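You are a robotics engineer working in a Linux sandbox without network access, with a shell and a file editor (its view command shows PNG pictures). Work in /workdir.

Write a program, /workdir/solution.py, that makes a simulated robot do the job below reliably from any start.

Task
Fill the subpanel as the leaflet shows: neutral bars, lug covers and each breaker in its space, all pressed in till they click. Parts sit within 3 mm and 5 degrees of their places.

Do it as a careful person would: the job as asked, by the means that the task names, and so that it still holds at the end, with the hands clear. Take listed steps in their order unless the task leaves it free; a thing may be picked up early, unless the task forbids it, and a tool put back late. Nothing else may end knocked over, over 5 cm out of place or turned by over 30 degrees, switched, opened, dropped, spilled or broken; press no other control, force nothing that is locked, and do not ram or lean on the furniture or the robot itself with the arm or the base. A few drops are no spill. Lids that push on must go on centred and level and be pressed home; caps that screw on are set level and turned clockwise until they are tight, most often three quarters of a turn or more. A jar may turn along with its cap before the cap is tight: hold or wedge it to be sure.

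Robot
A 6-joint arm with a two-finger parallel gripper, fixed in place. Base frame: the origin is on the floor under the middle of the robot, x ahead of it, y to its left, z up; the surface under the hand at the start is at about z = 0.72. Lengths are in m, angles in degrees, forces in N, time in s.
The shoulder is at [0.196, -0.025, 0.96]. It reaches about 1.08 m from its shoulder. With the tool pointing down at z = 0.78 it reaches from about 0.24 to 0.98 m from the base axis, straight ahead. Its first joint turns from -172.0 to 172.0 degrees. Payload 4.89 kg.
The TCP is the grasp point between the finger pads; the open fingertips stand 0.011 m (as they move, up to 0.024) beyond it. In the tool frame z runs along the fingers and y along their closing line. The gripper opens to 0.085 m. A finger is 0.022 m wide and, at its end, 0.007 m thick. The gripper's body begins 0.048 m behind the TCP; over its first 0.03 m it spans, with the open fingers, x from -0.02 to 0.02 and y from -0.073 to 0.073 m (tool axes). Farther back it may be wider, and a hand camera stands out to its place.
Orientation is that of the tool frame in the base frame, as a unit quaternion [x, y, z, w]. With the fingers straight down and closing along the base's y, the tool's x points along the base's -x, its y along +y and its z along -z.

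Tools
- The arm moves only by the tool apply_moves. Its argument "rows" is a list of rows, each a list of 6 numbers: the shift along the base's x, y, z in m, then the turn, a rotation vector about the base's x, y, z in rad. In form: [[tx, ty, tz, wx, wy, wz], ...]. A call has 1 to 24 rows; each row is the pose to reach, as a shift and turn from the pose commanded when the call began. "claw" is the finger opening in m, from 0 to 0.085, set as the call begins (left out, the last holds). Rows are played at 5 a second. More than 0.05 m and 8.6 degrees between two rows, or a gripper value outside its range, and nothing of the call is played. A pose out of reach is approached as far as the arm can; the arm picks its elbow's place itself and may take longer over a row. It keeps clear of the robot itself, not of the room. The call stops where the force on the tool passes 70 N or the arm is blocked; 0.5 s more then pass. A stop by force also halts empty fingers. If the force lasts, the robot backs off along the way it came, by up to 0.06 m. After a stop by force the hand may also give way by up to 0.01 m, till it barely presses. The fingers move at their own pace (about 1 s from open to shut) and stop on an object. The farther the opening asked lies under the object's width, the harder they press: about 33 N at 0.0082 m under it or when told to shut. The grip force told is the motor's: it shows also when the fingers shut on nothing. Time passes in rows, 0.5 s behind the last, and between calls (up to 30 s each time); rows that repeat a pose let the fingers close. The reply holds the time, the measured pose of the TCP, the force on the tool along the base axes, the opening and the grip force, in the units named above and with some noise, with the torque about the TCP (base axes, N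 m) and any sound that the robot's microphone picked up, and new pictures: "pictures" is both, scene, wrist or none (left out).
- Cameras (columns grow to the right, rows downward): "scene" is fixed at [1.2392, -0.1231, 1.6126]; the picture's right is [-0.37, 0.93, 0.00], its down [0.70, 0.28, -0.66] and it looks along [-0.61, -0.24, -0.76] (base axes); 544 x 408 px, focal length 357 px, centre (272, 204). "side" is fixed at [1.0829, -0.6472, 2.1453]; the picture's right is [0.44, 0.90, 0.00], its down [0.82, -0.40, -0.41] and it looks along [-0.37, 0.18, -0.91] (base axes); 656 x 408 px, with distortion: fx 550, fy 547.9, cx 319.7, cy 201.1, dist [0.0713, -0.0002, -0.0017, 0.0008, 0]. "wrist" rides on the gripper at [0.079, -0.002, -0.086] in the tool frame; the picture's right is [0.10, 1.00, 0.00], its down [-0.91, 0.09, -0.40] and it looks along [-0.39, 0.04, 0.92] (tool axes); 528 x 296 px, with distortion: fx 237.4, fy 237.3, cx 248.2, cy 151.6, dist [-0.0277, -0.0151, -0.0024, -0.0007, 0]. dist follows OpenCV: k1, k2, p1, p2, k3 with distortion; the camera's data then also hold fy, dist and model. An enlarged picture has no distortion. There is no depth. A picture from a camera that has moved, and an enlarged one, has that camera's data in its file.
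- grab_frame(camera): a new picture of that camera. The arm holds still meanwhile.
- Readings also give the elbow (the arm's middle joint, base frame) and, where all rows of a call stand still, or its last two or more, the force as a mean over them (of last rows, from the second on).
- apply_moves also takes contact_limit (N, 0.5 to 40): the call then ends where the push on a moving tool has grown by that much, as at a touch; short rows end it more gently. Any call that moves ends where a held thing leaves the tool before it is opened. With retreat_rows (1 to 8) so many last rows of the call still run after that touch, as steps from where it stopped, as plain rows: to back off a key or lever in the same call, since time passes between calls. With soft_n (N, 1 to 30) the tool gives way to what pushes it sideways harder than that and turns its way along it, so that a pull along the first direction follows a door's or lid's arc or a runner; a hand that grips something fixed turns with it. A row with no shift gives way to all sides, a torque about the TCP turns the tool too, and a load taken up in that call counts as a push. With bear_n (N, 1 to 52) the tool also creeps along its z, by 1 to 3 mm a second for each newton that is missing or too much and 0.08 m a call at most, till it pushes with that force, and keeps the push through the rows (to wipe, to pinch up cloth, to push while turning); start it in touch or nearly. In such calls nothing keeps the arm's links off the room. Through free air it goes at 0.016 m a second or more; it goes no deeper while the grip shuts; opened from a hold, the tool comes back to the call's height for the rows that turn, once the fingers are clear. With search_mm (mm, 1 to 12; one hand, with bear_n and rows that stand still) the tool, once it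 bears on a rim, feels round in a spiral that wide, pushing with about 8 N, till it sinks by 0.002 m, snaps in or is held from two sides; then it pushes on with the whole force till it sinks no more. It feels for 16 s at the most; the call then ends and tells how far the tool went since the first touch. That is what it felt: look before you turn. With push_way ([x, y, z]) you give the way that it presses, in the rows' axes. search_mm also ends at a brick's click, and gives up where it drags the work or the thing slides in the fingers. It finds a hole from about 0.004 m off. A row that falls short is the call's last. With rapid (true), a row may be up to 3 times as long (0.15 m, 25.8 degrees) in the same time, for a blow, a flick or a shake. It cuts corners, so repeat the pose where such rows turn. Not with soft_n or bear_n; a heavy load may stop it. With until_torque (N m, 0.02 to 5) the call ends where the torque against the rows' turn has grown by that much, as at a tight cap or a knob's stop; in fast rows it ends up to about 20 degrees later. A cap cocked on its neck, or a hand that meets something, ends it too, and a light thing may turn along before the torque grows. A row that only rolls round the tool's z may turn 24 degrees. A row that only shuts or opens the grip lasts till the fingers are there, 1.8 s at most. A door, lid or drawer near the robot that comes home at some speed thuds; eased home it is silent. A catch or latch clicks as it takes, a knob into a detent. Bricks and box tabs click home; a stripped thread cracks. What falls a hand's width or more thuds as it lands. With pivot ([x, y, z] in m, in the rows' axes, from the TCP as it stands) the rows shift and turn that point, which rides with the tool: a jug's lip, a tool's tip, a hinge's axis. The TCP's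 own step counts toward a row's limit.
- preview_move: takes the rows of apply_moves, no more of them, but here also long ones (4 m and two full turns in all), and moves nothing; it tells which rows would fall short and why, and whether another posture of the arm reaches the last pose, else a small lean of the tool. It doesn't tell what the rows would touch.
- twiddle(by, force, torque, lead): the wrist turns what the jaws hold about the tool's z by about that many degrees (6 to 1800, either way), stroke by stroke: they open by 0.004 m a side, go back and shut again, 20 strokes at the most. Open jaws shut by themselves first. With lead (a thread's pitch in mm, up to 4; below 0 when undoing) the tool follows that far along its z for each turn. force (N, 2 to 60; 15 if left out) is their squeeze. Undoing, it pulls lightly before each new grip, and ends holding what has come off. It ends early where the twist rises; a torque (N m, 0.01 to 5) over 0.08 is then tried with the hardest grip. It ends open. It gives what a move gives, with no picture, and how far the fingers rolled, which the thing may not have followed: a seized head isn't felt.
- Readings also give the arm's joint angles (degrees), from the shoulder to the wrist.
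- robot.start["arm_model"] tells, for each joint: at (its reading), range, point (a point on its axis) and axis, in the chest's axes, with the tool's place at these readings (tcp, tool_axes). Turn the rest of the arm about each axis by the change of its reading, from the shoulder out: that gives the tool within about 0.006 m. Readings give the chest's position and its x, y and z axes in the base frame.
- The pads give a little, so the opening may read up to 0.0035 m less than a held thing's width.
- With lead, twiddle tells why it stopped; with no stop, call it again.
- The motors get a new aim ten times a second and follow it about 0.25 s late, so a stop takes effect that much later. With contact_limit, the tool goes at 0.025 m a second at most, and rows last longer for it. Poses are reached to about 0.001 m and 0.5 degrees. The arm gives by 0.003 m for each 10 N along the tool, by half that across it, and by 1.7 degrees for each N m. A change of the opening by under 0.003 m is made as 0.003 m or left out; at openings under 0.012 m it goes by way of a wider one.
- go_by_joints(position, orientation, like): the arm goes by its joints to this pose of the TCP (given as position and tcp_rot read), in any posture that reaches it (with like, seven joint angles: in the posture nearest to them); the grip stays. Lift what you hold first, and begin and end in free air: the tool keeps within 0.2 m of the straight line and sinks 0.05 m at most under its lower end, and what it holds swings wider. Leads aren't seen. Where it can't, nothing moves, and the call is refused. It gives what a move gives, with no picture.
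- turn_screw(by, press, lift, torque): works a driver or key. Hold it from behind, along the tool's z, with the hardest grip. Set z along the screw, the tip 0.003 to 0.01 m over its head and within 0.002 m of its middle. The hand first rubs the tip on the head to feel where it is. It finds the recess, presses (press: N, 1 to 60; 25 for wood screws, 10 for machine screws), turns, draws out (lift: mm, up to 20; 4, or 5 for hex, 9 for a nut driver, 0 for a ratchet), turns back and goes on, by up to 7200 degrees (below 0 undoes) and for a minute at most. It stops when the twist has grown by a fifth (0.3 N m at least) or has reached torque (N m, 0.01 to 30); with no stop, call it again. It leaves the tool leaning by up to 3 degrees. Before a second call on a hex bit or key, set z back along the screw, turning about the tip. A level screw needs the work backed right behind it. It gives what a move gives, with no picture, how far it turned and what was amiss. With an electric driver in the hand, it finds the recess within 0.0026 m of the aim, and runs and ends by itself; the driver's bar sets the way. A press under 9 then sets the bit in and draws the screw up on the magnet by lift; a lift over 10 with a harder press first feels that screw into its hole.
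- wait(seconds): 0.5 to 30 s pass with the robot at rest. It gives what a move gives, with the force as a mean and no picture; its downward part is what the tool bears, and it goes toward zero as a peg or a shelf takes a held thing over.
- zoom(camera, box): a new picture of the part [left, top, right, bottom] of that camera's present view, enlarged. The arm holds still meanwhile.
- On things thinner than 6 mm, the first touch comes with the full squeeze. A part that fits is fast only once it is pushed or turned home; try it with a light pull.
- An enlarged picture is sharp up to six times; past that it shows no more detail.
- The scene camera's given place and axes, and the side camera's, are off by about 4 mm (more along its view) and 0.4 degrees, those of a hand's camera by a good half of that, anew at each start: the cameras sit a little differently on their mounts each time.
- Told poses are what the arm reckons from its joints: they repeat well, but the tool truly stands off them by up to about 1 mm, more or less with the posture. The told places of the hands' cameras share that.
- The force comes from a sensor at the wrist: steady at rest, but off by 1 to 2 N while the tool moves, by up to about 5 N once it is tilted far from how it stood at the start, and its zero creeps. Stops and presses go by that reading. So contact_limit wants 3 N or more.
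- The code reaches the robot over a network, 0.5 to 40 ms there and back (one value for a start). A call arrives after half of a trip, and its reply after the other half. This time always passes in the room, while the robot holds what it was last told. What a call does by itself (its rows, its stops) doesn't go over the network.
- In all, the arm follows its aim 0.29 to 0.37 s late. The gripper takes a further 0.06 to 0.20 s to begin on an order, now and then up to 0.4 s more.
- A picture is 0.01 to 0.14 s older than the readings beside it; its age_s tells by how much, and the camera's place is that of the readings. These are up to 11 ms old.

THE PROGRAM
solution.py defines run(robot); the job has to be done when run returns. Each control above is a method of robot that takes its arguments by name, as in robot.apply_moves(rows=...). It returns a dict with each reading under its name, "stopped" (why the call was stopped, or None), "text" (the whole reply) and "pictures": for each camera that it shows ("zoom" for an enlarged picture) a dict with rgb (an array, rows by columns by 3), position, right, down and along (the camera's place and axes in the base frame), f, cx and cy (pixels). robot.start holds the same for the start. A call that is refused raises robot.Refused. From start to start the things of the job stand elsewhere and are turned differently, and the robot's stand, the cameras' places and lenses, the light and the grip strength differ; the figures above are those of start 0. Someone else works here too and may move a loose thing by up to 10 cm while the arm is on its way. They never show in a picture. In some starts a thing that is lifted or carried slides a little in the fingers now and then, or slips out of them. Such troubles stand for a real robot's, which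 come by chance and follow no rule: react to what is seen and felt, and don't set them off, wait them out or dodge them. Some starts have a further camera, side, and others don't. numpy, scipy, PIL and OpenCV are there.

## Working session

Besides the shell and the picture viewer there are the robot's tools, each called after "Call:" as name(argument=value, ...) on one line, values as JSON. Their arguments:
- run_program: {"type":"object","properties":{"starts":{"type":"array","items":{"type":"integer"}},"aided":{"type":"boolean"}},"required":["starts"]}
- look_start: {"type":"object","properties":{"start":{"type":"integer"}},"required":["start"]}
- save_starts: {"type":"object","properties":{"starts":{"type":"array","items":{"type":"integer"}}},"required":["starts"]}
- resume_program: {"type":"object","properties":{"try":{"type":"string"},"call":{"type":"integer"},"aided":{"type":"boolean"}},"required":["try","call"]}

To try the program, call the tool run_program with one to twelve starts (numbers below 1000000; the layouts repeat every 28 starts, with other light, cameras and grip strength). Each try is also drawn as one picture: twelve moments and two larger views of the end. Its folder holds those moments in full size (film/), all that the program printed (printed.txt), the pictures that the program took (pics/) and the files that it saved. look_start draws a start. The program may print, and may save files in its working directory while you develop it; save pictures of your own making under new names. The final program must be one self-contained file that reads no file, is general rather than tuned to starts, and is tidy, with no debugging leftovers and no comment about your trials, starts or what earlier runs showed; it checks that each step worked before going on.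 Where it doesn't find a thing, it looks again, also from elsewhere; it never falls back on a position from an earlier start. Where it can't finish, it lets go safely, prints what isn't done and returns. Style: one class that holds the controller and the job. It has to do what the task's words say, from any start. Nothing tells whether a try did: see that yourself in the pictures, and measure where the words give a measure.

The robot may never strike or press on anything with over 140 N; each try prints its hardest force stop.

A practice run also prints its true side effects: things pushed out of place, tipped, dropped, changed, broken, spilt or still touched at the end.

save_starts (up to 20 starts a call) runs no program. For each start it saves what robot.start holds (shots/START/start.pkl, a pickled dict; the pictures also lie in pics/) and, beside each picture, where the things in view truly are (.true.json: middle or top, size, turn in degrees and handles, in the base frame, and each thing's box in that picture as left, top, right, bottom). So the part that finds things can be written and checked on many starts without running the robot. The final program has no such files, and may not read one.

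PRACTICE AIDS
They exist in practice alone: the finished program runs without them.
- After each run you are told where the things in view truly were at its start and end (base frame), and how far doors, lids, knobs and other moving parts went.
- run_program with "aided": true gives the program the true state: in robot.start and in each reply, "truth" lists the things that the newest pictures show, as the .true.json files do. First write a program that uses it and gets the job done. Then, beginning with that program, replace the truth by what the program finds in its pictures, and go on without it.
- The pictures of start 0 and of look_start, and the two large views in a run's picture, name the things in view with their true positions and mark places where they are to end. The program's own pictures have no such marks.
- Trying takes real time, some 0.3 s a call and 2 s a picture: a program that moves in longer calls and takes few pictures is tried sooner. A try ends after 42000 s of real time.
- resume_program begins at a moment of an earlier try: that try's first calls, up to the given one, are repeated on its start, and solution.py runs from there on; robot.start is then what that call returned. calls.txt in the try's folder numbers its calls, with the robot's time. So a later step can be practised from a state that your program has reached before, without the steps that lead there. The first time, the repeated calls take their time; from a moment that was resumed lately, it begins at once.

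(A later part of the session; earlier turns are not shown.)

```bash
cd /workdir; wc dev/*.py; cat dev/4_parts.py
```

```text
   117    528   3849 dev/1_geom.py
   144   1132   7600 dev/2_shapes.py
   288   1859  14841 dev/3_vision.py
   346   2387  19272 dev/4_parts.py
   155   1204   8482 dev/5_arm.py
   108    861   5968 dev/6_grips.py
   310   2106  17670 dev/7_job.py
   337   2269  20230 dev/8_job.py
   319   1790  15865 dev/9_job.py
    50    135   2287 dev/base0.py
     7     23    378 dev/build.py
  2124  14136 113777 dev/lib.py
    30    137   1894 dev/rec.py
    12     46    833 dev/x_chaos.py
    30    102   2104 dev/x_drag.py
    64    260   4609 dev/x_full.py
    31    100   1888 dev/x_leaf.py
    18     41    938 dev/x_probe.py
     9     35  12233 dev/x_state.py
    25     55   1484 dev/x_survey.py
  4524  29206 256202 total


# ---------------------------------------------------------------- colours and parts
# A tint is (red less green, blue less green, brightness) in logarithms, against the panel's grey floor.

TINTS = {"black": ((0.04, -0.025, -0.32), (0.035, 0.042, 0.35)),
         "white": ((0.02, -0.05, 0.68), (0.045, 0.055, 0.28)),
         "yellow": ((0.1, -0.88, 0.35), (0.1, 0.28, 0.4)),
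         "orange": ((0.55, -0.6, 0.15), (0.15, 0.3, 0.35)),
         "red": ((0.8, -0.03, -0.05), (0.24, 0.25, 0.35)),
         "blue": ((-0.22, 0.37, 0.0), (0.14, 0.12, 0.35)),
         "green": ((-0.52, -0.47, -0.1), (0.2, 0.2, 0.4))}
SHADED_TINT = ((0.15, -0.14, -0.5), (0.06, 0.07, 0.4))
GROUND_SPREAD = (0.035, 0.05, 0.35)
FULL_SCALE = np.log(245 + 25)
LEVEL = np.eye(6)[:, [0, 1, 2, 5]]  # the motions that keep a thing level
FLAT = np.eye(6)[:, [0, 1, 5]]  # and those that also keep it at its height


def tints_of(log):
    return log @ np.float32([[1, 0, 1 / 3], [-1, -1, 1 / 3], [0, 1, 1 / 3]])


def median_tint(views, points, others):
    sights = [(view, points[in_sight(view, points, others)]) for view in views]
    return np.median(np.vstack([tints_of(sample(view.log, project(view, seen)))
                                for view, seen in sights if len(seen)]), 0)


def make_palette(grey, **grounds):
    """The tints of the paints and the grounds in this light, each with its spread."""
    palette = {name: (grey + tint, spread) for name, (tint, spread) in dict(TINTS, shade=SHADED_TINT).items()}
    return palette | {name: (tint, GROUND_SPREAD) for name, tint in grounds.items()}


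def paint_shares(log, palette):
    """For each paint, how likely it is that the pixels show it; a colour at full scale may truly be brighter."""
    odds, clipped = {}, (log > FULL_SCALE).any(-1)
    tints, glaring = tints_of(log), log[clipped]
    for name, (tint, spread) in palette.items():
        steps = np.float32([tint[0], 0, tint[1]])
        due = (glaring - steps).max(1, keepdims=True) + steps
        tints[clipped] = tints_of(np.where(glaring > FULL_SCALE, np.minimum(due, glaring + 0.3), glaring))
        distance = np.square((tints - np.float32(tint)) / np.float32(spread)) @ np.ones(3, np.float32)
        odds[name] = (1 + distance / 8) ** -5.5 * np.float32((2 if name in TINTS else 1) / np.prod(spread))
    total = sum(odds.values())
    shares = {name: odd / total for name, odd in odds.items()}
    white, black, reddish = shares["white"], shares["black"], shares["red"] + shares["orange"]
    return dict(shares, steel=white + 0.55 * black, brass=1 - white - black, red=reddish, orange=reddish)


def paint_agreement(shape, pose, views, palette, others):
    """For each paint of a part that is in sight, how well the pictures show it in its place."""
    telling = (shape.normals @ pose[2, :3] > 0.6) | np.isin(shape.paints, list(TINTS)[2:])
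    paints, pixels = [np.zeros(0, str)], [np.zeros((0, 3), np.float32)]
    for view in views:
        chosen = seen_skin(view, shape, pose, others)
        chosen = chosen[telling[chosen]]
        if len(chosen):
            paints.append(shape.paints[chosen])
            pixels.append(sample(view.log, project(view, apply(pose, shape.skin[chosen]))))
    paints, shares = np.concatenate(paints), paint_shares(np.vstack(pixels), palette)
    return {paint: shares[paint][paints == paint].mean() for paint in np.unique(paints)}


def sighting(shape, pose, views, palette, others):
    """Rates the guess that a part lies at a pose: merit ranks guesses, sure and plain grade them."""
    support, count = edge_support(shape, pose, views, others)
    agreement = paint_agreement(shape, pose, views, palette, others)
    main = min((share for paint, share in agreement.items() if paint in shape.main_paints), default=0)
    merit = (support - 0.3) * count * shape.step * (0.3 + main + np.mean([main, *agreement.values()]))
    return Record(shape=shape, pose=pose, merit=merit, support=support, paint=main, count=count, looked_twice=False,
                  sure=count > 25 and support > 0.42 and main > 0.12 and support + 0.3 * main > 0.66,
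                  plain=support > 0.55 and support + 0.3 * main > 0.8)


def apart(shape, a, b):
    """How far a part's corners move at the most between two poses."""
    return length(apply(a - b, corners(shape.bounds))).max()


def views_of(views, point):
    return [view for view in views
            if in_picture(view, project(view, point), -0.02 * pixels_per_metre(view, point))]


def levelled(shape, pose):
    """The nearest pose with a face of the part level."""
    axis = abs(pose[2, :3]).argmax()
    up = pose[:3, axis] * np.sign(pose[2, axis])
    top = apply(pose, shape.centre) + up * (shape.bounds[axis, 1] - shape.centre[axis])
    return nudged(pose, np.r_[0, 0, 0, spin_of(swing(up, Z))], top)


def twins(shape, pose):
    """The poses in which a part fills about the same room."""
    turns = {"bar": turn(X, [0, 90, 180, 270]),
             "cover": np.vstack([turn(X, [0, 90, 180, 270]), turn(Y, [90, 270])])}.get(shape.kind, turn(Z, [0, 180]))
    if shape.kind in POLES and pose[2, 2] < 0.9:
        turns = np.vstack([turns, turn(X, 180) @ turns])
    middle = shape.boxes[0].mean(1) if shape.kind in POLES else shape.centre
    return pose @ shift(middle) @ frame(turns) @ shift(-middle)


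def draw_in(shape, pose, views, others, blurs, freedom=np.eye(6)):
    """Moves a rough pose to where the part's edges show best."""
    sizes = np.r_[1.0, 1.0, 1.5, np.array([2, 2, 1]) / length(shape.bounds[:, 1] - shape.centre)]
    for blur in np.array(blurs) * MM:
        spread = freedom @ freedom.T * blur * sizes
        pose = climb(edge_merit(shape, pose, views, blur, others), pose, apply(pose, shape.centre),
                     spread @ spread.T + 1e-12 * np.eye(6), 5)
    return refine(shape, pose, views, (2, 1.5), others, freedom)


def refit(shape, pose, views, palette, others, freedom):
    """The best sighting at a pose, or up to a finger's breadth from it by the first three motions allowed.

    The lengths of freedom's columns tell how far the part is likely to have moved.
    """
    def rating(each, first):
        return each.support * min(each.count / max(first.count, 1), 1) ** 0.5

    ways = unit(freedom.T[:3]) * np.repeat([0.009, 0.2], 3)
    steps = np.array(list(itertools.product(np.linspace(-1, 1, 11), repeat=3)))
    poses = nudged(pose, steps @ ways, apply(pose, shape.centre))
    merits, starts = edge_merit(shape, pose, views, MM, others)(poses) - 0.02 * length(steps), [pose]
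    for _ in range(3):
        starts.append(poses[merits.argmax()])
        merits[length(steps - steps[merits.argmax()]) < 0.5] = -1
    fits = (refine(shape, start, views, (2, 1.5, 1, 0.7, 0.7), others, freedom, pose) for start in starts)
    found = [sighting(shape, fit, views, palette, others) for fit in fits]
    best = max(found, key=lambda each: rating(each, found[0]) - 8 * apart(shape, each.pose, pose))
    if shape.kind != "bar":
        return best
    # A bar looks much the same when it has slid by whole holes.
    slid = {holes: sighting(shape, best.pose @ shift(holes * HOLE_PITCH * shape.size * X), views, palette, others)
            for holes in range(-3, 4)}
    return slid[max(slid, key=lambda holes: rating(slid[holes], best) - 0.035 * abs(holes) ** 0.5)]


def settle(shapes, pose, views, palette, others):
    """The best sighting near a pose, among shapes of one size and the ways round that they may lie."""
    shape, found = shapes[0], []
    for twin in twins(shape, pose):
        free = sighting(shape, refine(shape, twin, views, (3, 2, 1.5, 1, 1), others), views, palette, others)
        level = levelled(shape, free.pose)
        if angle_between(level, free.pose) < 28:
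            level = refine(shape, level, views, (3, 2, 1.5, 1), others, LEVEL)
            level = sighting(shape, level, views, palette, others)
            level.merit *= 1.5 if shape.kind == "bar" else 1.15
            found.append(level)
        found.append(free)
    best = max(found, key=lambda each: each.merit)
    return max((sighting(shape, best.pose, views, palette, others) for shape in shapes), key=lambda each: each.merit)


def unexplained_edges(view, known, bodies, density):
    """The smoothed edge field as complex numbers, without the edges of the things that are known."""
    mask = view.fresh.copy()
    for thing in known:
        strike_edges(mask, view, thing, bodies)
    sigma = 2 * MM * density
    field = cv2.GaussianBlur(edge_field(view.log) * mask[..., None], (0, 0), sigma) * np.float32(1.4 * sigma)
    field = field.view(np.complex64)[..., 0]
    return field / np.maximum(abs(field), 1)


def sweep(views, palette, base, axes, known, bodies):
    """The mean edges, as complex numbers in the base's axes, and paints that the views show in a grid."""
    points = np.stack([plane_grid(base, axes[0], axes[1], z) for z in axes[2]])
    coarse, names = points[2::4, 2::4, 2::4], [*TINTS, "steel"]
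    owners = np.ix_(*(np.minimum(np.arange(fine) // 4, few - 1) for fine, few in zip(points.shape[:3], coarse.shape)))
    points = points.reshape(-1, 3)
    edges, paints = np.zeros(len(points), np.complex64), np.zeros((len(points), len(names)), np.float32)
    counts = np.zeros(len(points), np.float32)
    for view in views:
        raised = coarse.reshape(-1, 3) + 8 * MM * Z
        seen = np.flatnonzero(in_sight(view, raised, bodies, -25).reshape(coarse.shape[:3])[owners])
        pixels = project(view, points[seen])
        within = in_picture(view, pixels)
        if within.any():
            seen, (columns, rows) = seen[within], np.rint(pixels[within]).astype(int).T
            middle = points[seen[::50]].mean(0)
            along = unit(project(view, middle + MM * base[:3, 0]) - project(view, middle)) @ [1, 1j]
            field = unexplained_edges(view, known, bodies, pixels_per_metre(view, middle))
            shares = paint_shares(view.log[::2, ::2], palette)
            edges[seen] += np.conj(field[rows, columns]) * np.complex64(along ** 2)
            paints[seen] += np.dstack([shares[name] for name in names])[rows // 2, columns // 2]
            counts[seen] += 1
    counts = np.maximum(counts, 1.5)
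    return edges / counts, dict(zip(names, np.ascontiguousarray(paints.T) / counts))


def height_map(bodies, base, xs, ys):
    """How high the bodies reach over each point of a grid."""
    heights = np.full((len(ys), len(xs)), -1, np.float32)
    hulls = [apply(inverse(base) @ pose, corners(box)) for pose, boxes in bodies for box in boxes]
    for hull in sorted(hulls, key=lambda points: points[:, 2].max()):
        cells = np.rint((hull[:, :2] - [xs[0], ys[0]]) / (xs[1] - xs[0])).astype(np.int32)
        cv2.fillConvexPoly(heights, cv2.convexHull(cells), float(hull[:, 2].max()))
    return heights


def resting_turns(fallen):
    """Turns in which a part may rest: on a face or leaning a little, and after a fall on any level edge."""
    sides = np.stack([np.eye(3), turn(X, 90), turn(Y, 90), turn(X, 180)])
    slants = [turn(X, [20, 45, 70, 110, 135, 160]), turn(Y, [35, 55, 125, 145]), turn(X, [-50, -25, 25, 50]) @ sides[2]]
    return np.vstack([turn(Y, lean) @ sides for lean in (0, -14, 14)] + slants * fallen)


def guesses(shapes, views, palette, base, region, known, bodies, barred):
    """Rough poses at which parts of these shapes may rest in a region, the likeliest first."""
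    cell = np.array([3, 3, 5]) * MM
    axes = [np.arange(low - 0.06, high + 0.06, step) for (low, high), step in zip(region, cell)]
    axes.append(np.arange(-0.04, 0.2, cell[2]))
    edges, paints = sweep(views, palette, base, axes, known, bodies[1:])
    heights, window = height_map(bodies, base, *axes[:2]), np.ones((17, 17))
    lowest, highest = np.maximum(cv2.erode(heights, window), -0.016), cv2.dilate(heights, window)
    highest[highest > (0.012 if barred else 0.095)] = 0.012
    highest[:20] = highest[-20:] = highest[:, :20] = highest[:, -20:] = -1
    highest[height_map(barred, base, *axes[:2]) > 0] = -1
    strides, zs, found = np.array([1, len(axes[0]), heights.size]), axes[2][:, None, None], []
    for shape, rest in itertools.product(shapes, resting_turns(not barred)):
        up, halves = rest[2], shape.bounds[:, 1] - shape.centre
        half, level = 1 / abs(up / halves).max(), abs(up).max() > 0.99
        top = shape.centre + half * up
        lines = np.flatnonzero((abs(shape.ways @ up) < 0.75) & ((shape.edges - shape.centre) / halves @ up > 0.2)
                               & ~hidden(shape.edges, shape.centre + 10 * up, shape.boxes))
        spots = np.flatnonzero((shape.normals @ up > 0.6) & np.isin(shape.paints, shape.main_paints))
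        lines, spots = lines[::1 + len(lines) // 70], spots[::1 + len(spots) // 30]
        hues = {paint: shape.skin[spots][shape.paints[spots] == paint] - top for paint in set(shape.paints[spots])}
        foot = zs - 2 * half
        resting = (foot > lowest - 4 * MM) & (foot < highest + 4 * MM) & (foot + half > heights - 5 * MM)
        cells = np.flatnonzero(resting & ((highest - lowest > 8 * MM) | level) & (zs < 0.165))
        cells = cells[sum(paints[paint][cells] for paint in shape.main_paints) > 0.25]
        best, turns = np.zeros(len(cells)), np.zeros((len(cells), 3, 3))
        for rotation in turn(Z, np.arange(0, 360, 9)) @ rest:
            def cells_at(tops, points):
                return tops[:, None] + np.rint(points @ rotation.T / cell).astype(int) @ strides

            share = sum(paints[paint][cells_at(cells, points)].sum(1) for paint, points in hues.items()) / len(spots)
            some = np.flatnonzero(share > 0.35)
            ways = np.complex64(-(shape.ways[lines] @ rotation.T @ [1, -1j, 0]) ** 2)
            merit = share[some] * (edges[cells_at(cells[some], shape.edges[lines] - top)] @ ways).real / len(lines)
            better = merit > best[some]
            best[some[better]], turns[some[better]] = merit[better], rotation
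        places = np.column_stack([axis[i] for axis, i in zip(axes, np.unravel_index(cells, resting.shape)[::-1])])
        for _ in range(8 if level else 2):
            if best.max(initial=0) > 0.1:
                index = best.argmax()
                pose = base @ frame(turns[index], places[index]) @ shift(-top)
                found.append(Record(shape=shape, pose=pose, merit=best[index]))
                best[length((places - places[index])[:, :2]) < 0.025] = 0
    return sorted(found, key=lambda guess: -guess.merit)


def alike(shape, shapes):
    """The shape and the others of its size."""
    return [shape] + [other for other in shapes if other is not shape and np.allclose(other.bounds, shape.bounds)]


def overlap(thing, bodies):
    """The share of a thing's core that lies inside the bodies."""
    core = apply(thing.pose, thing.shape.skin - 2.5 * MM * thing.shape.normals)
    within = np.zeros(len(core), bool)
    for pose, boxes in bodies:
        within |= inside(apply(inverse(pose), core), boxes)
    return within.mean()


def rests(thing, bodies):
    """Whether the bodies touch a thing so that it would stay where it is."""
    points, centre = apply(thing.pose, thing.shape.edges), apply(thing.pose, thing.shape.centre)
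    touching, doubt = np.zeros(len(points), bool), (9 if thing.plain else 5) * MM
    for pose, boxes in bodies:
        touching |= inside(apply(inverse(pose), points), boxes + [-doubt, doubt])
    if not touching.any() or points[touching, 2].min() > centre[2]:
        return False
    hull = cv2.convexHull(np.float32((points[touching] - centre)[:, :2] / MM))
    return cv2.pointPolygonTest(hull, (0, 0), True) > -12


def find_parts(rough, shapes, views, palette, bodies):
    """The parts that the pictures bear out among rough guesses."""
    def taken(things):
        return [(thing.pose, thing.shape.bounds[None] if thing.shape.kind == "cover" else thing.shape.boxes)
                for thing in things]

    plain, doubtful = [], []
    for guess in rough:
        others, shape = bodies + taken(plain), guess.shape
        near = views_of(views, apply(guess.pose, shape.centre))
        if not near or overlap(guess, taken(plain)) > 0.2:
            continue
        level = angle_between(guess.pose, levelled(shape, guess.pose)) < 1
        for freedom in (LEVEL, np.eye(6)) if level else (np.eye(6),):
            first = sighting(shape, draw_in(shape, guess.pose, near, others, (3, 1.5), freedom), near, palette, others)
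            if first.support > 0.3 and overlap(first, others) < 0.45:
                found = settle(alike(shape, shapes), first.pose, near, palette, others)
                if found.sure and overlap(found, others) < 0.1:
                    (plain if found.plain else doubtful).append(found)
                    if found.plain:
                        break
    parts = []
    for found in sorted(plain + doubtful, key=lambda each: -each.merit):
        if overlap(found, taken(parts)) < 0.1:
            parts.append(found)
    return [part for part in parts if rests(part, bodies + taken(other for other in parts if other is not part))]


def read_spaces(sheet):
    """The colours of the spaces in the leaflet's drawing from above, given a square-on picture of it."""
    bright = sheet.mean(2)
    level = (np.percentile(bright, 15) + np.percentile(bright, 80)) / 2
    dark = cv2.morphologyEx(np.uint8(bright < level), cv2.MORPH_OPEN, np.ones((7, 7)))
    outlines = cv2.findContours(dark, cv2.RETR_EXTERNAL, cv2.CHAIN_APPROX_SIMPLE)[0]
    for outline in sorted(outlines, key=cv2.contourArea, reverse=True)[:3]:
        left, top, wide, high = cv2.boundingRect(outline)
        if abs(wide / high - 210.4 / 128.2) > 0.12 or cv2.contourArea(outline) < 0.9 * wide * high:
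            continue

        def tint_at(xs, ys):
            spots = plane_grid(np.eye(4), xs, ys)[..., :2] * wide / 420.8 + [left + wide / 2, top + high / 2]
            return np.median(tints_of(sample(sheet, spots)).reshape(-1, 3), 0)

        tints = np.array([tint_at((space - 6.5) * PITCH + np.arange(-6, 7, 2), np.r_[-16:-11, 4:16] * 1.0)
                          for space in range(SPACES)]) - tint_at(np.arange(-30.0, 25, 5), np.arange(65.0, 110, 5))
        names = [name for name in POLES if name != "white"]
        hues, known = tints[:, :2] @ [1, 1j], np.array([complex(*TINTS[name][0][:2]) for name in names])
        matches = max(((hues[:, None] * np.exp(1j * (cast - np.angle(known)))).real
                       for cast in np.radians(np.arange(-25, 26))), key=lambda match: match.max(1).sum())
        return [names[match.argmax()] if abs(hue) > 0.2 else "white" if tint[2] > 0.1 else None
                for match, hue, tint in zip(matches, hues, tints)]
    return [None]


def seats_for(colours):
    """The kinds and places of all parts in the order of the work, or None if the colours make no sense."""
    seats, space = [("bar", place) for place in HOLDERS] + [("cover", place) for place in LUGS], 0
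    while space < SPACES:
        kind = colours[space]
        if kind is None or colours[space:space + POLES[kind]] != [kind] * POLES[kind]:
            return None
        seats.append((kind, ((space + (POLES[kind] - SPACES) / 2) * PITCH, 0, PAN_TOP)))
        space += POLES[kind]
    return seats
```

```bash
cd /workdir; for d in runs/023_*; do echo $d $(stat -c '%y' $d/solution.py | cut -c12-19) $(stat -c '%y' $d/log.txt | cut -c12-19) $(stat -c '%y' $d/views.pkl | cut -c12-19) $(stat -c '%y' $d/film | cut -c12-19) $(wc -l < $d/calls.txt); done; cat dev/rec.py dev/x_full.py; ps aux --sort=-rss | head -5
```

```text
runs/023_start58 10:41:24 11:09:12 11:09:10 11:09:38 743
runs/023_start59 10:41:36 10:45:21 10:45:41 10:46:16 114
runs/023_start60 10:42:16 11:08:21 11:08:19 11:08:47 705
runs/023_start70 10:42:20 11:04:53 11:04:51 11:05:17 635
runs/023_start71 10:42:59 10:45:41 10:46:09 10:46:28 70
runs/023_start72 10:41:34 11:30:50 11:30:48 11:31:39 1277
runs/023_start73 10:43:06 11:06:42 11:06:40 11:07:07 675
runs/023_start75 10:42:10 11:08:14 11:08:11 11:08:37 673
runs/023_start76 10:41:36 11:07:21 11:07:18 11:07:46 705
runs/023_start78 10:42:58 11:11:21 11:11:19 11:11:47 748
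runs/023_start80 10:42:11 11:09:01 11:08:59 11:09:29 763
runs/023_start82 10:43:01 11:09:08 11:09:06 11:09:33 738
# ======== dev recorder ========
import pickle as _pk, time as _time, traceback as _tb
np.set_printoptions(precision=2,suppress=True,linewidth=200)
_LOG=open('log.txt','w',buffering=1); _T0=_time.time(); _V=open('views.pkl','wb'); _N=[0,0]
_print=print
def note(*a): _print(f'[{_time.time()-_T0:.0f}s c{_N[0]} v{_N[1]}]',*a,file=_LOG)
class Rec:
    def __init__(s,r): s.r=r; s.start=r.start; s.Refused=r.Refused; s.spent=0; s.truth=None
    def __getattr__(s,n):
        def f(**k):
            t=_time.time(); _N[0]+=1
            r=getattr(s.r,n)(**k); s.spent+=_time.time()-t
            if r.get('truth') is not None: s.truth=r['truth']
            if n=='apply_moves':
                x=[l for l in r['text'].split('\n') if l.split(':')[0] not in('t','position','tcp_rot','force','mean force','moment','width','grip_force','joint angles','elbow','chest position','chest axes','stops so far','hardest press of base, trunk or arm so far',"joints allow a turn about the tool's z of")]
                x=[l[:110] for l in x if 'as was asked' not in l and l!='heard: snap']
                if x: note('   !',x,r['force'])
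            return r
        return f
_zoom=Job.zoom
def _z(self,camera,box):
    v=_zoom(self,camera,box); v.index=_N[1]; _N[1]+=1
    _pk.dump(dict(png=cv2.imencode('.png',v.rgb.astype(np.uint8))[1],told=v.pose@inverse(self.mounts[camera]),camera=camera,f=v.f,centre=v.centre,blinds=v.blinds,tool=self.tool,width=self.reading['width'],call=_N[0],tag=getattr(self,'tag',''),truth=self.robot.truth),_V); _V.flush()
    return v
Job.zoom=_z
def dump_state(j,name='state.pkl'):
    _pk.dump(dict(start=j.robot.start,**{k:v for k,v in vars(j).items() if k not in('robot','cameras','grips') and not callable(v)}),open(name,'wb'))
_make_view=make_view
def make_view(picture,camera=None):
    v=_make_view(picture,camera); v.rgb=np.asarray(picture['rgb'],np.float32); return v
def _six(T): return '(%s|%s)'%(' '.join('%.1f'%v for v in T[:3,3]*1000),' '.join('%.1f'%v for v in np.degrees(spin_of(T[:3,:3]))))
def _lean(T): return np.degrees(np.arccos(np.clip(-T[2,2],-1,1)))
def _wrap(name,before=None,after=None):
    f=getattr(Job,name)
    def g(self,*a,**k):
        old=getattr(self,'tag',''); self.tag=name
        try:
            b=before(self,*a,**k) if before else None
            r=f(self,*a,**k)
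            if after: after(self,b,r,*a,**k)
            return r
        except RuntimeError as e:
            if name in('advance','measure_panel','measure_leaflet','read_leaflet','survey','check_seats'): note('ERR',str(e)[:90],[fr.name for fr in _tb.extract_tb(e.__traceback__) if fr.name not in('g','advance','follow','command')],(apply(inverse(self.panel),self.tool[:3,3])*1000).round())
            raise
        finally: self.tag=old
    setattr(Job,name,g)
_LAST={}; _FITS=open('fits.pkl','wb')
_refit=refit
def refit(shape,pose,views,palette,others,freedom):
    r=_refit(shape,pose,views,palette,others,freedom); _LAST['r']=r; _LAST['p']=pose
    _pk.dump(dict(kind=shape.kind,pose=pose,views=[v.index for v in views],others=others,freedom=freedom,found=r.pose,support=r.support),_FITS); _FITS.flush()
    c=shift(shape.centre); note('    fit',_J[0].tag,shape.kind,'sup %.2f p%.2f n%d'%(r.support,r.paint,r.count),_six(inverse(pose@c)@r.pose@c),'w%.1f'%(_J[0].reading['width']*1000),_true(shape,r.pose))
    return r
def _true(shape,pose):
    T=_J[0].robot.truth
    if not T: return ''
    T=T['things'] if isinstance(T,dict) else T
    d=[(np.array(t['centre'])-apply(pose,shape.centre))@pose[:3,:3]*1000 for t in T if 'centre' in t]
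    return 'true '+str(min(d,key=length).round(1)) if d else ''
def _parts(j,*a,**k): note(j.tag,len(j.parts),'parts of',sum(not s.filled for s in j.seats),' '.join('%s^%d@%d,%d'%(p.shape.kind[:2],way_up(p.pose),*(j.place_of(p)[:2]*100)) for p in j.parts if p.pose[2,2]<.99)); _snap(j)
def _snap(j,*a):
    _pk.dump(dict(call=_N[0],view=_N[1],parts=[(p.shape.kind,p.pose) for p in j.parts],seats=[(s.filled,s.clicked) for s in j.seats],held=j.held and (j.held.shape.kind,j.held.grip,j.held.width),reading={k:v for k,v in j.reading.items() if k!='pictures'},astray=j.astray),_SN); _SN.flush()
_SN=open('snaps.pkl','wb')
for _n in('measure_panel','measure_leaflet','measure_grip','approach','check_seats'): _wrap(_n)
_wrap('read_leaflet',None,lambda j,*a:(note('scale %.3f'%j.scale,''.join(s.shape.kind[0] for s in j.seats)),dump_state(j)))
_wrap('survey',None,lambda j,*a:(_parts(j),dump_state(j)))
for _n in('search','inspect'): _wrap(_n,_snap,_parts)
_wrap('advance',_snap)
_wrap('pick',lambda j,m:note('PICK',m.part.shape.kind,'up',way_up(m.part.pose),(j.place_of(m.part)*1000).round(),'lean %.0f w%.0f+%.0f gap %.0f'%(_lean(m.part.pose@m.hold),m.width*1000,(m.opening-m.width)*1000,_gap(j,m.part.pose@m.hold))))
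def _gap(j,T): return min(30,1000*j.arm_room(T[None],make_solids(j.bodies()))[0,1]+4)
_wrap('set_down',lambda j,g:note('DOWN up',way_up(g),(apply(inverse(j.panel),g[:3,3])*1000).round(),'lean %.0f gap %.0f'%(_lean(j.holding_at(g)),_gap(j,j.holding_at(g)))))
_wrap('drag',lambda j,p,t,o,w:note('DRAG',p.shape.kind[:2]+'%d'%(o*1000),(j.place_of(p)*1000).round(),'by',(w@j.panel[:3,:2]*1000).round(),'off%.0f'%(1000*length((apply(t,[0,o/2,.01])-apply(p.pose,p.shape.centre))[:2])),'lean %.0f gap %.0f'%(_lean(t),_gap(j,t))))
_wrap('sight_seat',None,lambda j,b,r,g:note('    seat',_six(inverse(g)@r)))
_wrap('put_away',lambda j,*a:note('PUT AWAY'))
_wrap('press_home',lambda j,s:note('PRESS HOME',s.shape.kind),lambda j,b,r,s:note('   ->',s.filled,s.clicked))
def _ins(j,g,s): j.goal=g; note('SEAT lean %.0f gap %.0f'%(_lean(j.holding_at(g)),_gap(j,j.holding_at(g))))
def _ins2(j,b,r,g,s): j.goal=None; note('   -> clicked',s.clicked)
_wrap('insert',_ins,_ins2)
_cmd=Job.command
def _c(j,rows,**k):
    r=_cmd(j,rows,**k)
    if getattr(j,'tag','')=='insert' and j.held:
        P=inverse(j.goal)@j.tool@j.held.grip
        if P[2,3]<.025 and length(P[:2,3])<.01: note('      at',_six(P),'F',(j.force@j.goal[:3,:3]).round(),'T' if r else '','snap'*j.caught)
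    if getattr(j,'tag','')=='press_home': note('      at',(apply(inverse(j.panel),j.tool[:3,3])*1000).round(1),'F',j.force.round(),'T' if r else '','snap'*j.caught)
    return r
Job.command=_c
_J=[None]
def print(*a): pass
def run(robot):
    j=_J[0]=Job(Rec(robot))
    try: note('LEFT',j.work())
    except Exception: note(_tb.format_exc()); _print('crashed')
    note('END',j.robot.spent,'t',j.reading['t']); _print(sum(s.clicked for s in j.seats),'clicked')
USER       PID %CPU %MEM    VSZ   RSS TTY      STAT START   TIME COMMAND
root         1  0.3  0.3  66164 14176 ?        S<Ll Jan04   3:13 /process_api --firecracker-init --addr 0.0.0.0:2024 --max-ws-buffer-size 32768 --block-local-connections --log-vsock-port 5002 --control-vsock-port 5001 --listen-vsock-port 2024 --tcp-readiness-only --auth-required
agent     9711  0.0  0.1   7112  4240 ?        R    11:32   0:00 ps aux --sort=-rss
agent      451  0.0  0.0   6268  3708 ?        Ss   Jan04   0:00 bash /dev/fd/3
```

```bash
cd /workdir; cat dev/7_job.py
```

```text
# ---------------------------------------------------------------- the job

ROOMY = 20 * MM  # a gap that leaves no doubt
ARM_DOUBT = 4 * MM  # by which the arm may be thicker than its model
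MOST_TRIES = 45  # steps for one seat


class Job:
    """The controller and the job. A step that does not work raises RuntimeError and is tried anew."""

    def __init__(self, robot):
        self.robot, self.reading = robot, robot.start
        self.arm, self.aim, self.least_gap = make_arm(robot.start), self.tool, MM
        self.cameras = {name: make_view(picture) for name, picture in robot.start["pictures"].items()}
        self.mounts = {name: np.eye(4) for name in self.cameras}
        self.bracket = inverse(self.tool) @ self.cameras["wrist"].pose
        self.panel, self.scale, self.shapes, self.grips = None, 0.97, {}, {}
        self.leaflet, self.grey, self.palette = None, None, None
        self.seats, self.parts, self.held, self.caught = [], [], None, False
        self.astray = None  # a place in the panel's frame where things are not as they were seen
        self.misses = []  # the tool's poses at which it failed to get hold of a part
        self.mirages = []  # the places at which a part was seen and the fingers shut on nothing

    # ---- state

    @property
    def tool(self):
        return frame(Rotation.from_quat(self.reading["tcp_rot"]).as_matrix(), self.reading["position"])

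    @property
    def force(self):
        return np.array(self.reading.get("mean force") or self.reading["force"])

    def shape(self, kind):
        if (kind, self.scale) not in self.shapes:
            self.shapes[kind, self.scale] = make_shape(kind, self.scale)
        return self.shapes[kind, self.scale]

    def hand(self, opening=None, closing=None):
        opening = min(self.reading["width"], OPEN) if opening is None else opening
        return hand_boxes(self.bracket[:3, 3], opening, closing)

    def furniture(self):
        floor = -BOARD_THICKNESS * self.scale * MM
        ground = np.vstack([[[*TABLE, (floor - 0.05, floor)]], BOARD * self.scale * MM])
        sheet, doubt = (self.panel @ LEAFLET, 15 * MM) if self.leaflet is None else (self.leaflet, 0)
        return [(self.panel, ground), (sheet @ inverse(LEAFLET), LEAFLET_STAND),
                (sheet, SHEET.boxes[:1] + [-doubt, doubt])]

    def things(self):
        """The parts that lie loose and those that are in their seats."""
        return [part for part in self.parts if part is not self.held] + [seat for seat in self.seats if seat.filled]

    def bodies(self, but=None):
        return (self.furniture() + [(self.panel, self.shape("panel").boxes)]
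                + [(thing.pose, thing.shape.boxes) for thing in self.things() if thing is not but])

    def no_go(self, but=None):
        """What the arm keeps clear of on its ways: the bodies, and the layer in which a part may have been moved."""
        return make_solids(self.bodies(but) + [(self.panel, np.array([[*TABLE, (0, CRUISE - 0.02)]]))])

    # ---- moving

    def command(self, rows, **options):
        """Plays rows; raises if they ended early for any other reason than a touch that was asked for."""
        rows = np.asarray(rows, float)
        self.reading = self.robot.apply_moves(rows=rows.tolist(), **options)
        text, stopped = self.reading["text"], self.reading["stopped"] or ""
        self.listen(text)
        touched, short = "as much as was asked" in stopped, "out of reach" in text
        if touched:
            way = unit(rows[-1, :3])
            self.aim = shift(way * (way @ motion(self.aim, self.tool)[:3])) @ self.aim
        elif stopped or short or "bear_n" in options:
            self.aim = self.tool
        else:
            self.aim = nudged(self.aim, rows[-1], self.aim[:3, 3])
        if "leant on something" in text:
            raise RuntimeError("the arm touched something")
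        if short or (stopped and not touched):
            raise RuntimeError(stopped or "a pose was out of reach")
        return touched

    def listen(self, text):
        """Notes the sounds of the catches; a pop near a filled seat may mean that its part has come loose."""
        for sound in re.findall(r"snap|click|pop", " ".join(re.findall(r"heard.*", text))):
            self.caught = sound != "pop"
            for seat in self.seats:
                seat.clicked &= self.caught or length(motion(self.tool, seat.pose)[:2]) > 0.04

    def follow(self, poses, **options):
        """Goes through poses, which lie a row apart at the most; tells whether a touch ended the way."""
        for first in range(0, len(poses), 21):
            rows = motion(self.aim, poses[first:first + 21])
            if self.command(np.vstack([rows, rows[-1]]), **options):
                return True
            self.aim = nudged(self.aim, 0.3 * motion(self.aim, self.tool), self.aim[:3, 3])
        return False

    def slide(self, goal, stride=0.015, **options):
        return self.follow(between(self.aim, goal, stride), **options)

    def obstructed(self, goal):
        """Goes straight to a pose and tells whether something is in the way; a single jolt does not count."""
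        return all(self.slide(goal, contact_limit=6) for _ in range(2))

    def set_claw(self, opening):
        self.command(np.zeros((3, 6)), claw=float(np.clip(opening, 0, OPEN)))

    def arm_room(self, poses, solids):
        """For each tool pose, the arm's play and its gap to the solids; below zero where it cannot go."""
        _, play, balls, radii = posture(self.arm, poses)
        gaps, near = play.copy(), play > -0.05
        gaps[near] = ball_gaps(balls[near], radii, solids) - ARM_DOUBT
        return np.column_stack([play, gaps])

    def arm_costs(self, poses, solids):
        """For each tool pose, how awkward the arm's posture is."""
        room, angles = self.arm_room(poses, solids), posture(self.arm, poses)[0]
        strain = np.square((angles[:, 2:] - [80, 105, 88, 0]) / [65, 75, 55, 200]).sum(1)
        cramp = 15 * np.maximum(1 - room.min(1) / ROOMY, 0) ** 2 + 2 * np.maximum(8 - room[:, 1] / MM, 0)
        return np.where((room > [MM, self.least_gap]).all(1), strain + cramp, np.inf)

    def load(self):
        """The hand and what it holds, as bodies in the tool frame."""
        return [(np.eye(4), self.hand())] + ([(self.held.grip, self.held.shape.boxes)] if self.held else [])

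    def detours(self, start, goal, solids):
        """Lists of poses by way of which the hand may get from one pose to another, the lowest first."""
        ends = np.stack([start, goal])
        places, rolls = apply(inverse(self.panel), ends[:, :3, 3]), posture(self.arm, ends)[0][:, 5]
        yield []
        for pull, rise, bow in itertools.product((0, 0.07, 0.15), (0, 0.02, 0.04, 0.07, 0.1, 0.14, 0.2),
                                                 (None, 0.0, 0.06, -0.06)):
            height = ends[:, 2, 3].max() + rise
            keys = [shift((height - pose[2, 3]) * Z) @ pose for pose in ends]
            if bow is not None:
                ahead = apply(self.panel, [[x, bow, height - self.panel[2, 3]] for x in places[:, 0]])
                pans = posture(self.arm, frame(DOWN, ahead))[0][:, 0]
                keys[1:1] = frame(turn(Z, pans - np.clip(rolls, -150, 150)) @ DOWN, ahead)
            pulls = pull + np.arange(0, 0.13, 0.01)
            choices = [shift(np.outer(pulls, unit((self.arm.origin - key[:3, 3]) * [1, 1, 0]))) @ key for key in keys]
            yield [poses[self.arm_room(poses, solids).clip(max=[0, ROOMY]).sum(1).argmax()] for poses in choices]

    def route(self, start, goal, load, solids):
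        """A way from one pose to another that keeps clear of everything, the more so far from its ends, or None."""
        ends = np.stack([start, goal])
        (play, arm_gaps), tight = self.arm_room(ends, solids).T, None
        gaps = np.stack([arm_gaps.clip(min=[-1, 0]), load_gaps(ends, load, solids)])
        for keys in self.detours(start, goal, solids):
            path = np.concatenate([glide(self.arm, a, b) for a, b in zip([start] + keys, keys + [goal])])
            from_ends = length(path[:, None, :3, 3] - ends[:, :3, 3]) + MM * angle_between(path[:, None], ends)
            wanted = (gaps[:, None] + 0.15 * np.maximum(from_ends - 0.05, 0) - 3 * MM).min(2)
            room = self.arm_room(path, solids)
            if room[:, 0].min() > min(play[0], -9 * MM) - MM and (room[:, 1] > wanted[0].clip(max=0)).all():
                found = np.stack([room[:, 1], load_gaps(path, load, solids)])
                if (found >= wanted.clip(max=0.85 * ROOMY)).all():
                    return path
                if tight is None and (found >= wanted.clip(max=0.4 * ROOMY)).all():
                    tight = path
        return tight

    def travel(self, goal, stops=()):
        """Goes to a pose, by way of those stops that the arm can take in."""
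        load, solids = self.load(), self.no_go()
        stops = [stop for stop in stops
                 if min(self.arm_room(stop[None], solids).min(), load_gaps(stop[None], load, solids)[0]) > ROOMY / 2]
        for first in range(len(stops) + 1):
            keys = [self.tool, *stops[first:], goal]
            legs = [self.route(a, b, load, solids) for a, b in zip(keys, keys[1:])]
            if all(leg is not None for leg in legs):
                path = np.concatenate(legs)
                return self.follow(np.concatenate([path[:-2][:1], path[:-2][1::2], path[-2:]]))
        raise RuntimeError("there is no clear way")

    # ---- looking

    def zoom(self, camera, box):
        picture = self.robot.zoom(camera=camera, box=[int(round(edge)) for edge in box])["pictures"]["zoom"]
        view = make_view(picture, camera)
        view.pose = view.pose @ self.mounts[camera]
        view.blinds = [(self.tool, self.hand()[:-2] + [-MM, MM])]
        if camera != "wrist":
            _, _, balls, radii = posture(self.arm, self.tool[None])
            view.blinds.append((np.eye(4), balls[0, :, :, None] + radii[:, None, None] * [-1, 1]))
        return view

    def pictures(self, camera, points, grain=None):
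        """Enlarged pictures that cover the points: one, or as many as give pixels of about that size."""
        whole = self.cameras[camera]
        if camera == "wrist":
            whole.pose = self.tool @ self.bracket
        pixels = np.clip(project(whole, points), 0, whole.extent)
        low, high = pixels.min(0), pixels.max(0)
        counts = np.ones(2, int)
        if grain is not None:
            tile = whole.extent * grain * pixels_per_metre(whole, points.mean(0))
            counts = np.maximum(np.ceil((high - low) / tile - 0.2).astype(int), 1)
        size = whole.extent * np.clip(((high - low) / whole.extent / (0.95 * counts + 0.05)).max(), 1 / 6, 1)
        starts = [np.linspace(first, last, count) if count > 1 else [(first + last) / 2]
                  for first, last, count in zip(low, high - size, counts)]
        starts = np.clip(list(itertools.product(*starts)), 0, whole.extent - size)
        return [self.zoom(camera, np.r_[start, start + size]) for start in starts]

    def face(self, target, way, distance, headings=()):
        """Brings the hand's camera to look at a point from about that way and distance.

        headings are directions, to one of which the camera's side of the hand should turn.
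        """
        side = unit(np.cross(way, X + 0.1 * Y))
        aside = np.array([(0, 0)] + list(itertools.product((7, 14, 22, 32), range(0, 360, 45))))
        ways = spin(np.radians(aside[:, :1]) * (turn(way, aside[:, 1]) @ side)) @ way
        sight = unit(self.bracket[:3, 2] + 0.7 * Z)
        rolls = turn(sight, np.arange(0, 360, 15.0))
        turns = np.stack([swing(DOWN @ sight, -each) @ DOWN @ rolls for each in ways])
        ranges = np.array([1, 0.85, 0.7, 1.2, 1.5])[:, None, None]
        eyes = target + distance * ranges[..., None] * ways[:, None]
        poses = frame(turns, eyes - turns @ self.bracket[:3, 3])
        costs = (aside[:, :1] + 40 * abs(np.log(ranges)) + 20 * (1 + poses[..., 2, 2])).ravel()
        poses = poses.reshape(-1, 4, 4)
        angles, play, _, _ = posture(self.arm, poses)
        costs += 0.04 * abs(angles[:, 5] - posture(self.arm, self.tool[None])[0][0, 5])
        if len(headings):
            costs += 25 * (1 - (poses[:, :3, 0] @ np.transpose(headings)).max(1))
        poses, solids = poses[play > 0][np.argsort(costs[play > 0])], self.no_go()
        for first in range(0, len(poses), 100):
            some = poses[first:first + 100]
            clear = (self.arm_room(some, solids).min(1) > ROOMY) & (load_gaps(some, self.load(), solids) > 0.028)
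            for pose in some[clear][:3]:
                if self.route(self.tool, pose, self.load(), solids) is not None:
                    return self.travel(pose)
        raise RuntimeError("there is no place to look from")

    def look_over(self, middle, half, slope, distance, grain=None):
        """Pictures of a box in the panel's frame, seen from above with that slope."""
        way = self.panel[:3, :3] @ unit(np.r_[slope, 1.0])
        short = self.panel[:3, int(half[1] < half[0])]
        self.face(apply(self.panel, middle), way, distance, () if half[0] == half[1] else (short, -short))
        return self.pictures("wrist", apply(self.panel, middle + corners(np.outer(half, [-1, 1]))), grain)

    # ---- finding the panel

    def sight_panel(self):
        """Finds the panel roughly with the fixed cameras, or else with all and the hand raised; tells if it did."""
        shape, names = self.shape("panel"), [name for name in self.cameras if name != "wrist"]
        for _ in range(3):
            found = []
            for name in names:
                view = self.zoom(name, np.r_[0, 0, self.cameras[name].extent])
                eye, ahead = view.pose[:3, 3], view.pose[:3, 2]
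                _, pose = find_panel(view, shape, eye + ahead * (BOARD_HEIGHT - eye[2]) / ahead[2], 0.4)
                view, = self.pictures(name, apply(pose, 1.25 * corners(shape.bounds)))
                found.append(find_panel(view, shape, pose[:3, 3], 0.08))
            merit, self.panel = max(found, key=lambda match: match[0])
            if merit > 0.08:
                return True
            names = list(self.cameras)
            with contextlib.suppress(RuntimeError):
                self.slide(shift(0.08 * Z) @ self.tool)
        return False

    def measure_panel(self):
        """Fits the panel's pose and size, and the hand camera's error, to views from all sides."""
        views, sights = [], []
        for x, slope, distance, heading in ((0, (0, 0.1), 0.36, Y), (-0.1, (0.35, 0), 0.23, X),
                                            (0.1, (-0.2, 0), 0.3, X), (0, (0, -0.25), 0.28, -Y),
                                            (0.1, (-0.35, 0), 0.23, -X), (-0.1, (0.2, 0), 0.3, -X)):
            shape, axes = self.shape("panel"), self.panel[:3, :3]
            self.face(apply(self.panel, x * X), axes @ unit(np.r_[slope, 1.0]), distance, [axes @ heading])
            if not views:
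                view, = self.pictures("wrist", apply(self.panel, 1.15 * corners(shape.bounds)))
                (_, self.panel), self.scale = max(
                    ((find_panel(view, make_shape("panel", scale), self.panel[:3, 3], 0.08), scale)
                     for scale in (0.88, 0.92, 0.96, 1.0, 1.04)), key=lambda match: match[0][0])
            shape, pose = self.shape("panel"), self.panel
            stop = self.pictures("wrist", apply(pose, corners(shape.bounds)), 0.8 * MM)
            for blur in (8 * MM, 4 * MM, 2 * MM):
                pose = climb(edge_merit(shape, pose, stop, blur, most=400), pose, pose[:3, 3],
                             blur * np.array([1.2, 1.2, 2, 0, 0, 3]), 6)
            sights.append((stop[0].pose[:3, 3], refine(shape, pose, stop, (3, 2, 2, 1, 1))))
            views += stop
        rays = np.vstack([np.column_stack([np.eye(3), eye - pose[:3, 3]]) for eye, pose in sights])
        *place, growth = np.linalg.lstsq(rays, np.hstack([eye for eye, _ in sights]), rcond=None)[0]
        along = unit(sum(pose[:3, 0] for _, pose in sights) * [1, 1, 0])
        pose, scale, mount = adjust(frame(swing(X, along), place), self.scale * growth, views,
                                    np.repeat((5, 4, 3, 2, 1), 4), self.mounts["wrist"])
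        if edge_support(make_shape("panel", scale), pose, views)[0] < 0.4:
            raise RuntimeError("the panel does not fit its pictures")
        self.panel, self.scale = pose, scale
        self.panel, self.scale, self.mounts["wrist"] = adjust(pose, scale, views, (2, 2, 1.5, 1, 1, 1), mount,
                                                              self.feel_panel())
        shape = self.shape("panel")
        floor = shape.skin[(shape.paints == "steel") & (shape.skin[:, 2] < 5 * MM) & (shape.normals[:, 2] > 0)]
        self.grey = median_tint(views, apply(self.panel, floor), self.bodies())

    def feel_panel(self):
        """The height of the panel, from a light touch on the floor of its row of spaces."""
        depth = PAN_TOP * self.scale * MM + fingertip(0)
        touch = self.panel @ frame(turn(Z, -90) @ DOWN, [0, -12 * MM, depth])
        self.set_claw(0)
        self.travel(shift(0.09 * Z) @ touch)
        self.slide(shift(10 * MM * Z) @ touch, contact_limit=5)
        if not self.slide(shift(-10 * MM * Z) @ touch, MM, contact_limit=3.5):
            raise RuntimeError("the panel is not where it was seen")
        height = self.tool[2, 3] - depth
        self.slide(shift(0.1 * Z) @ touch)
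        self.set_claw(OPEN)
        return height
```

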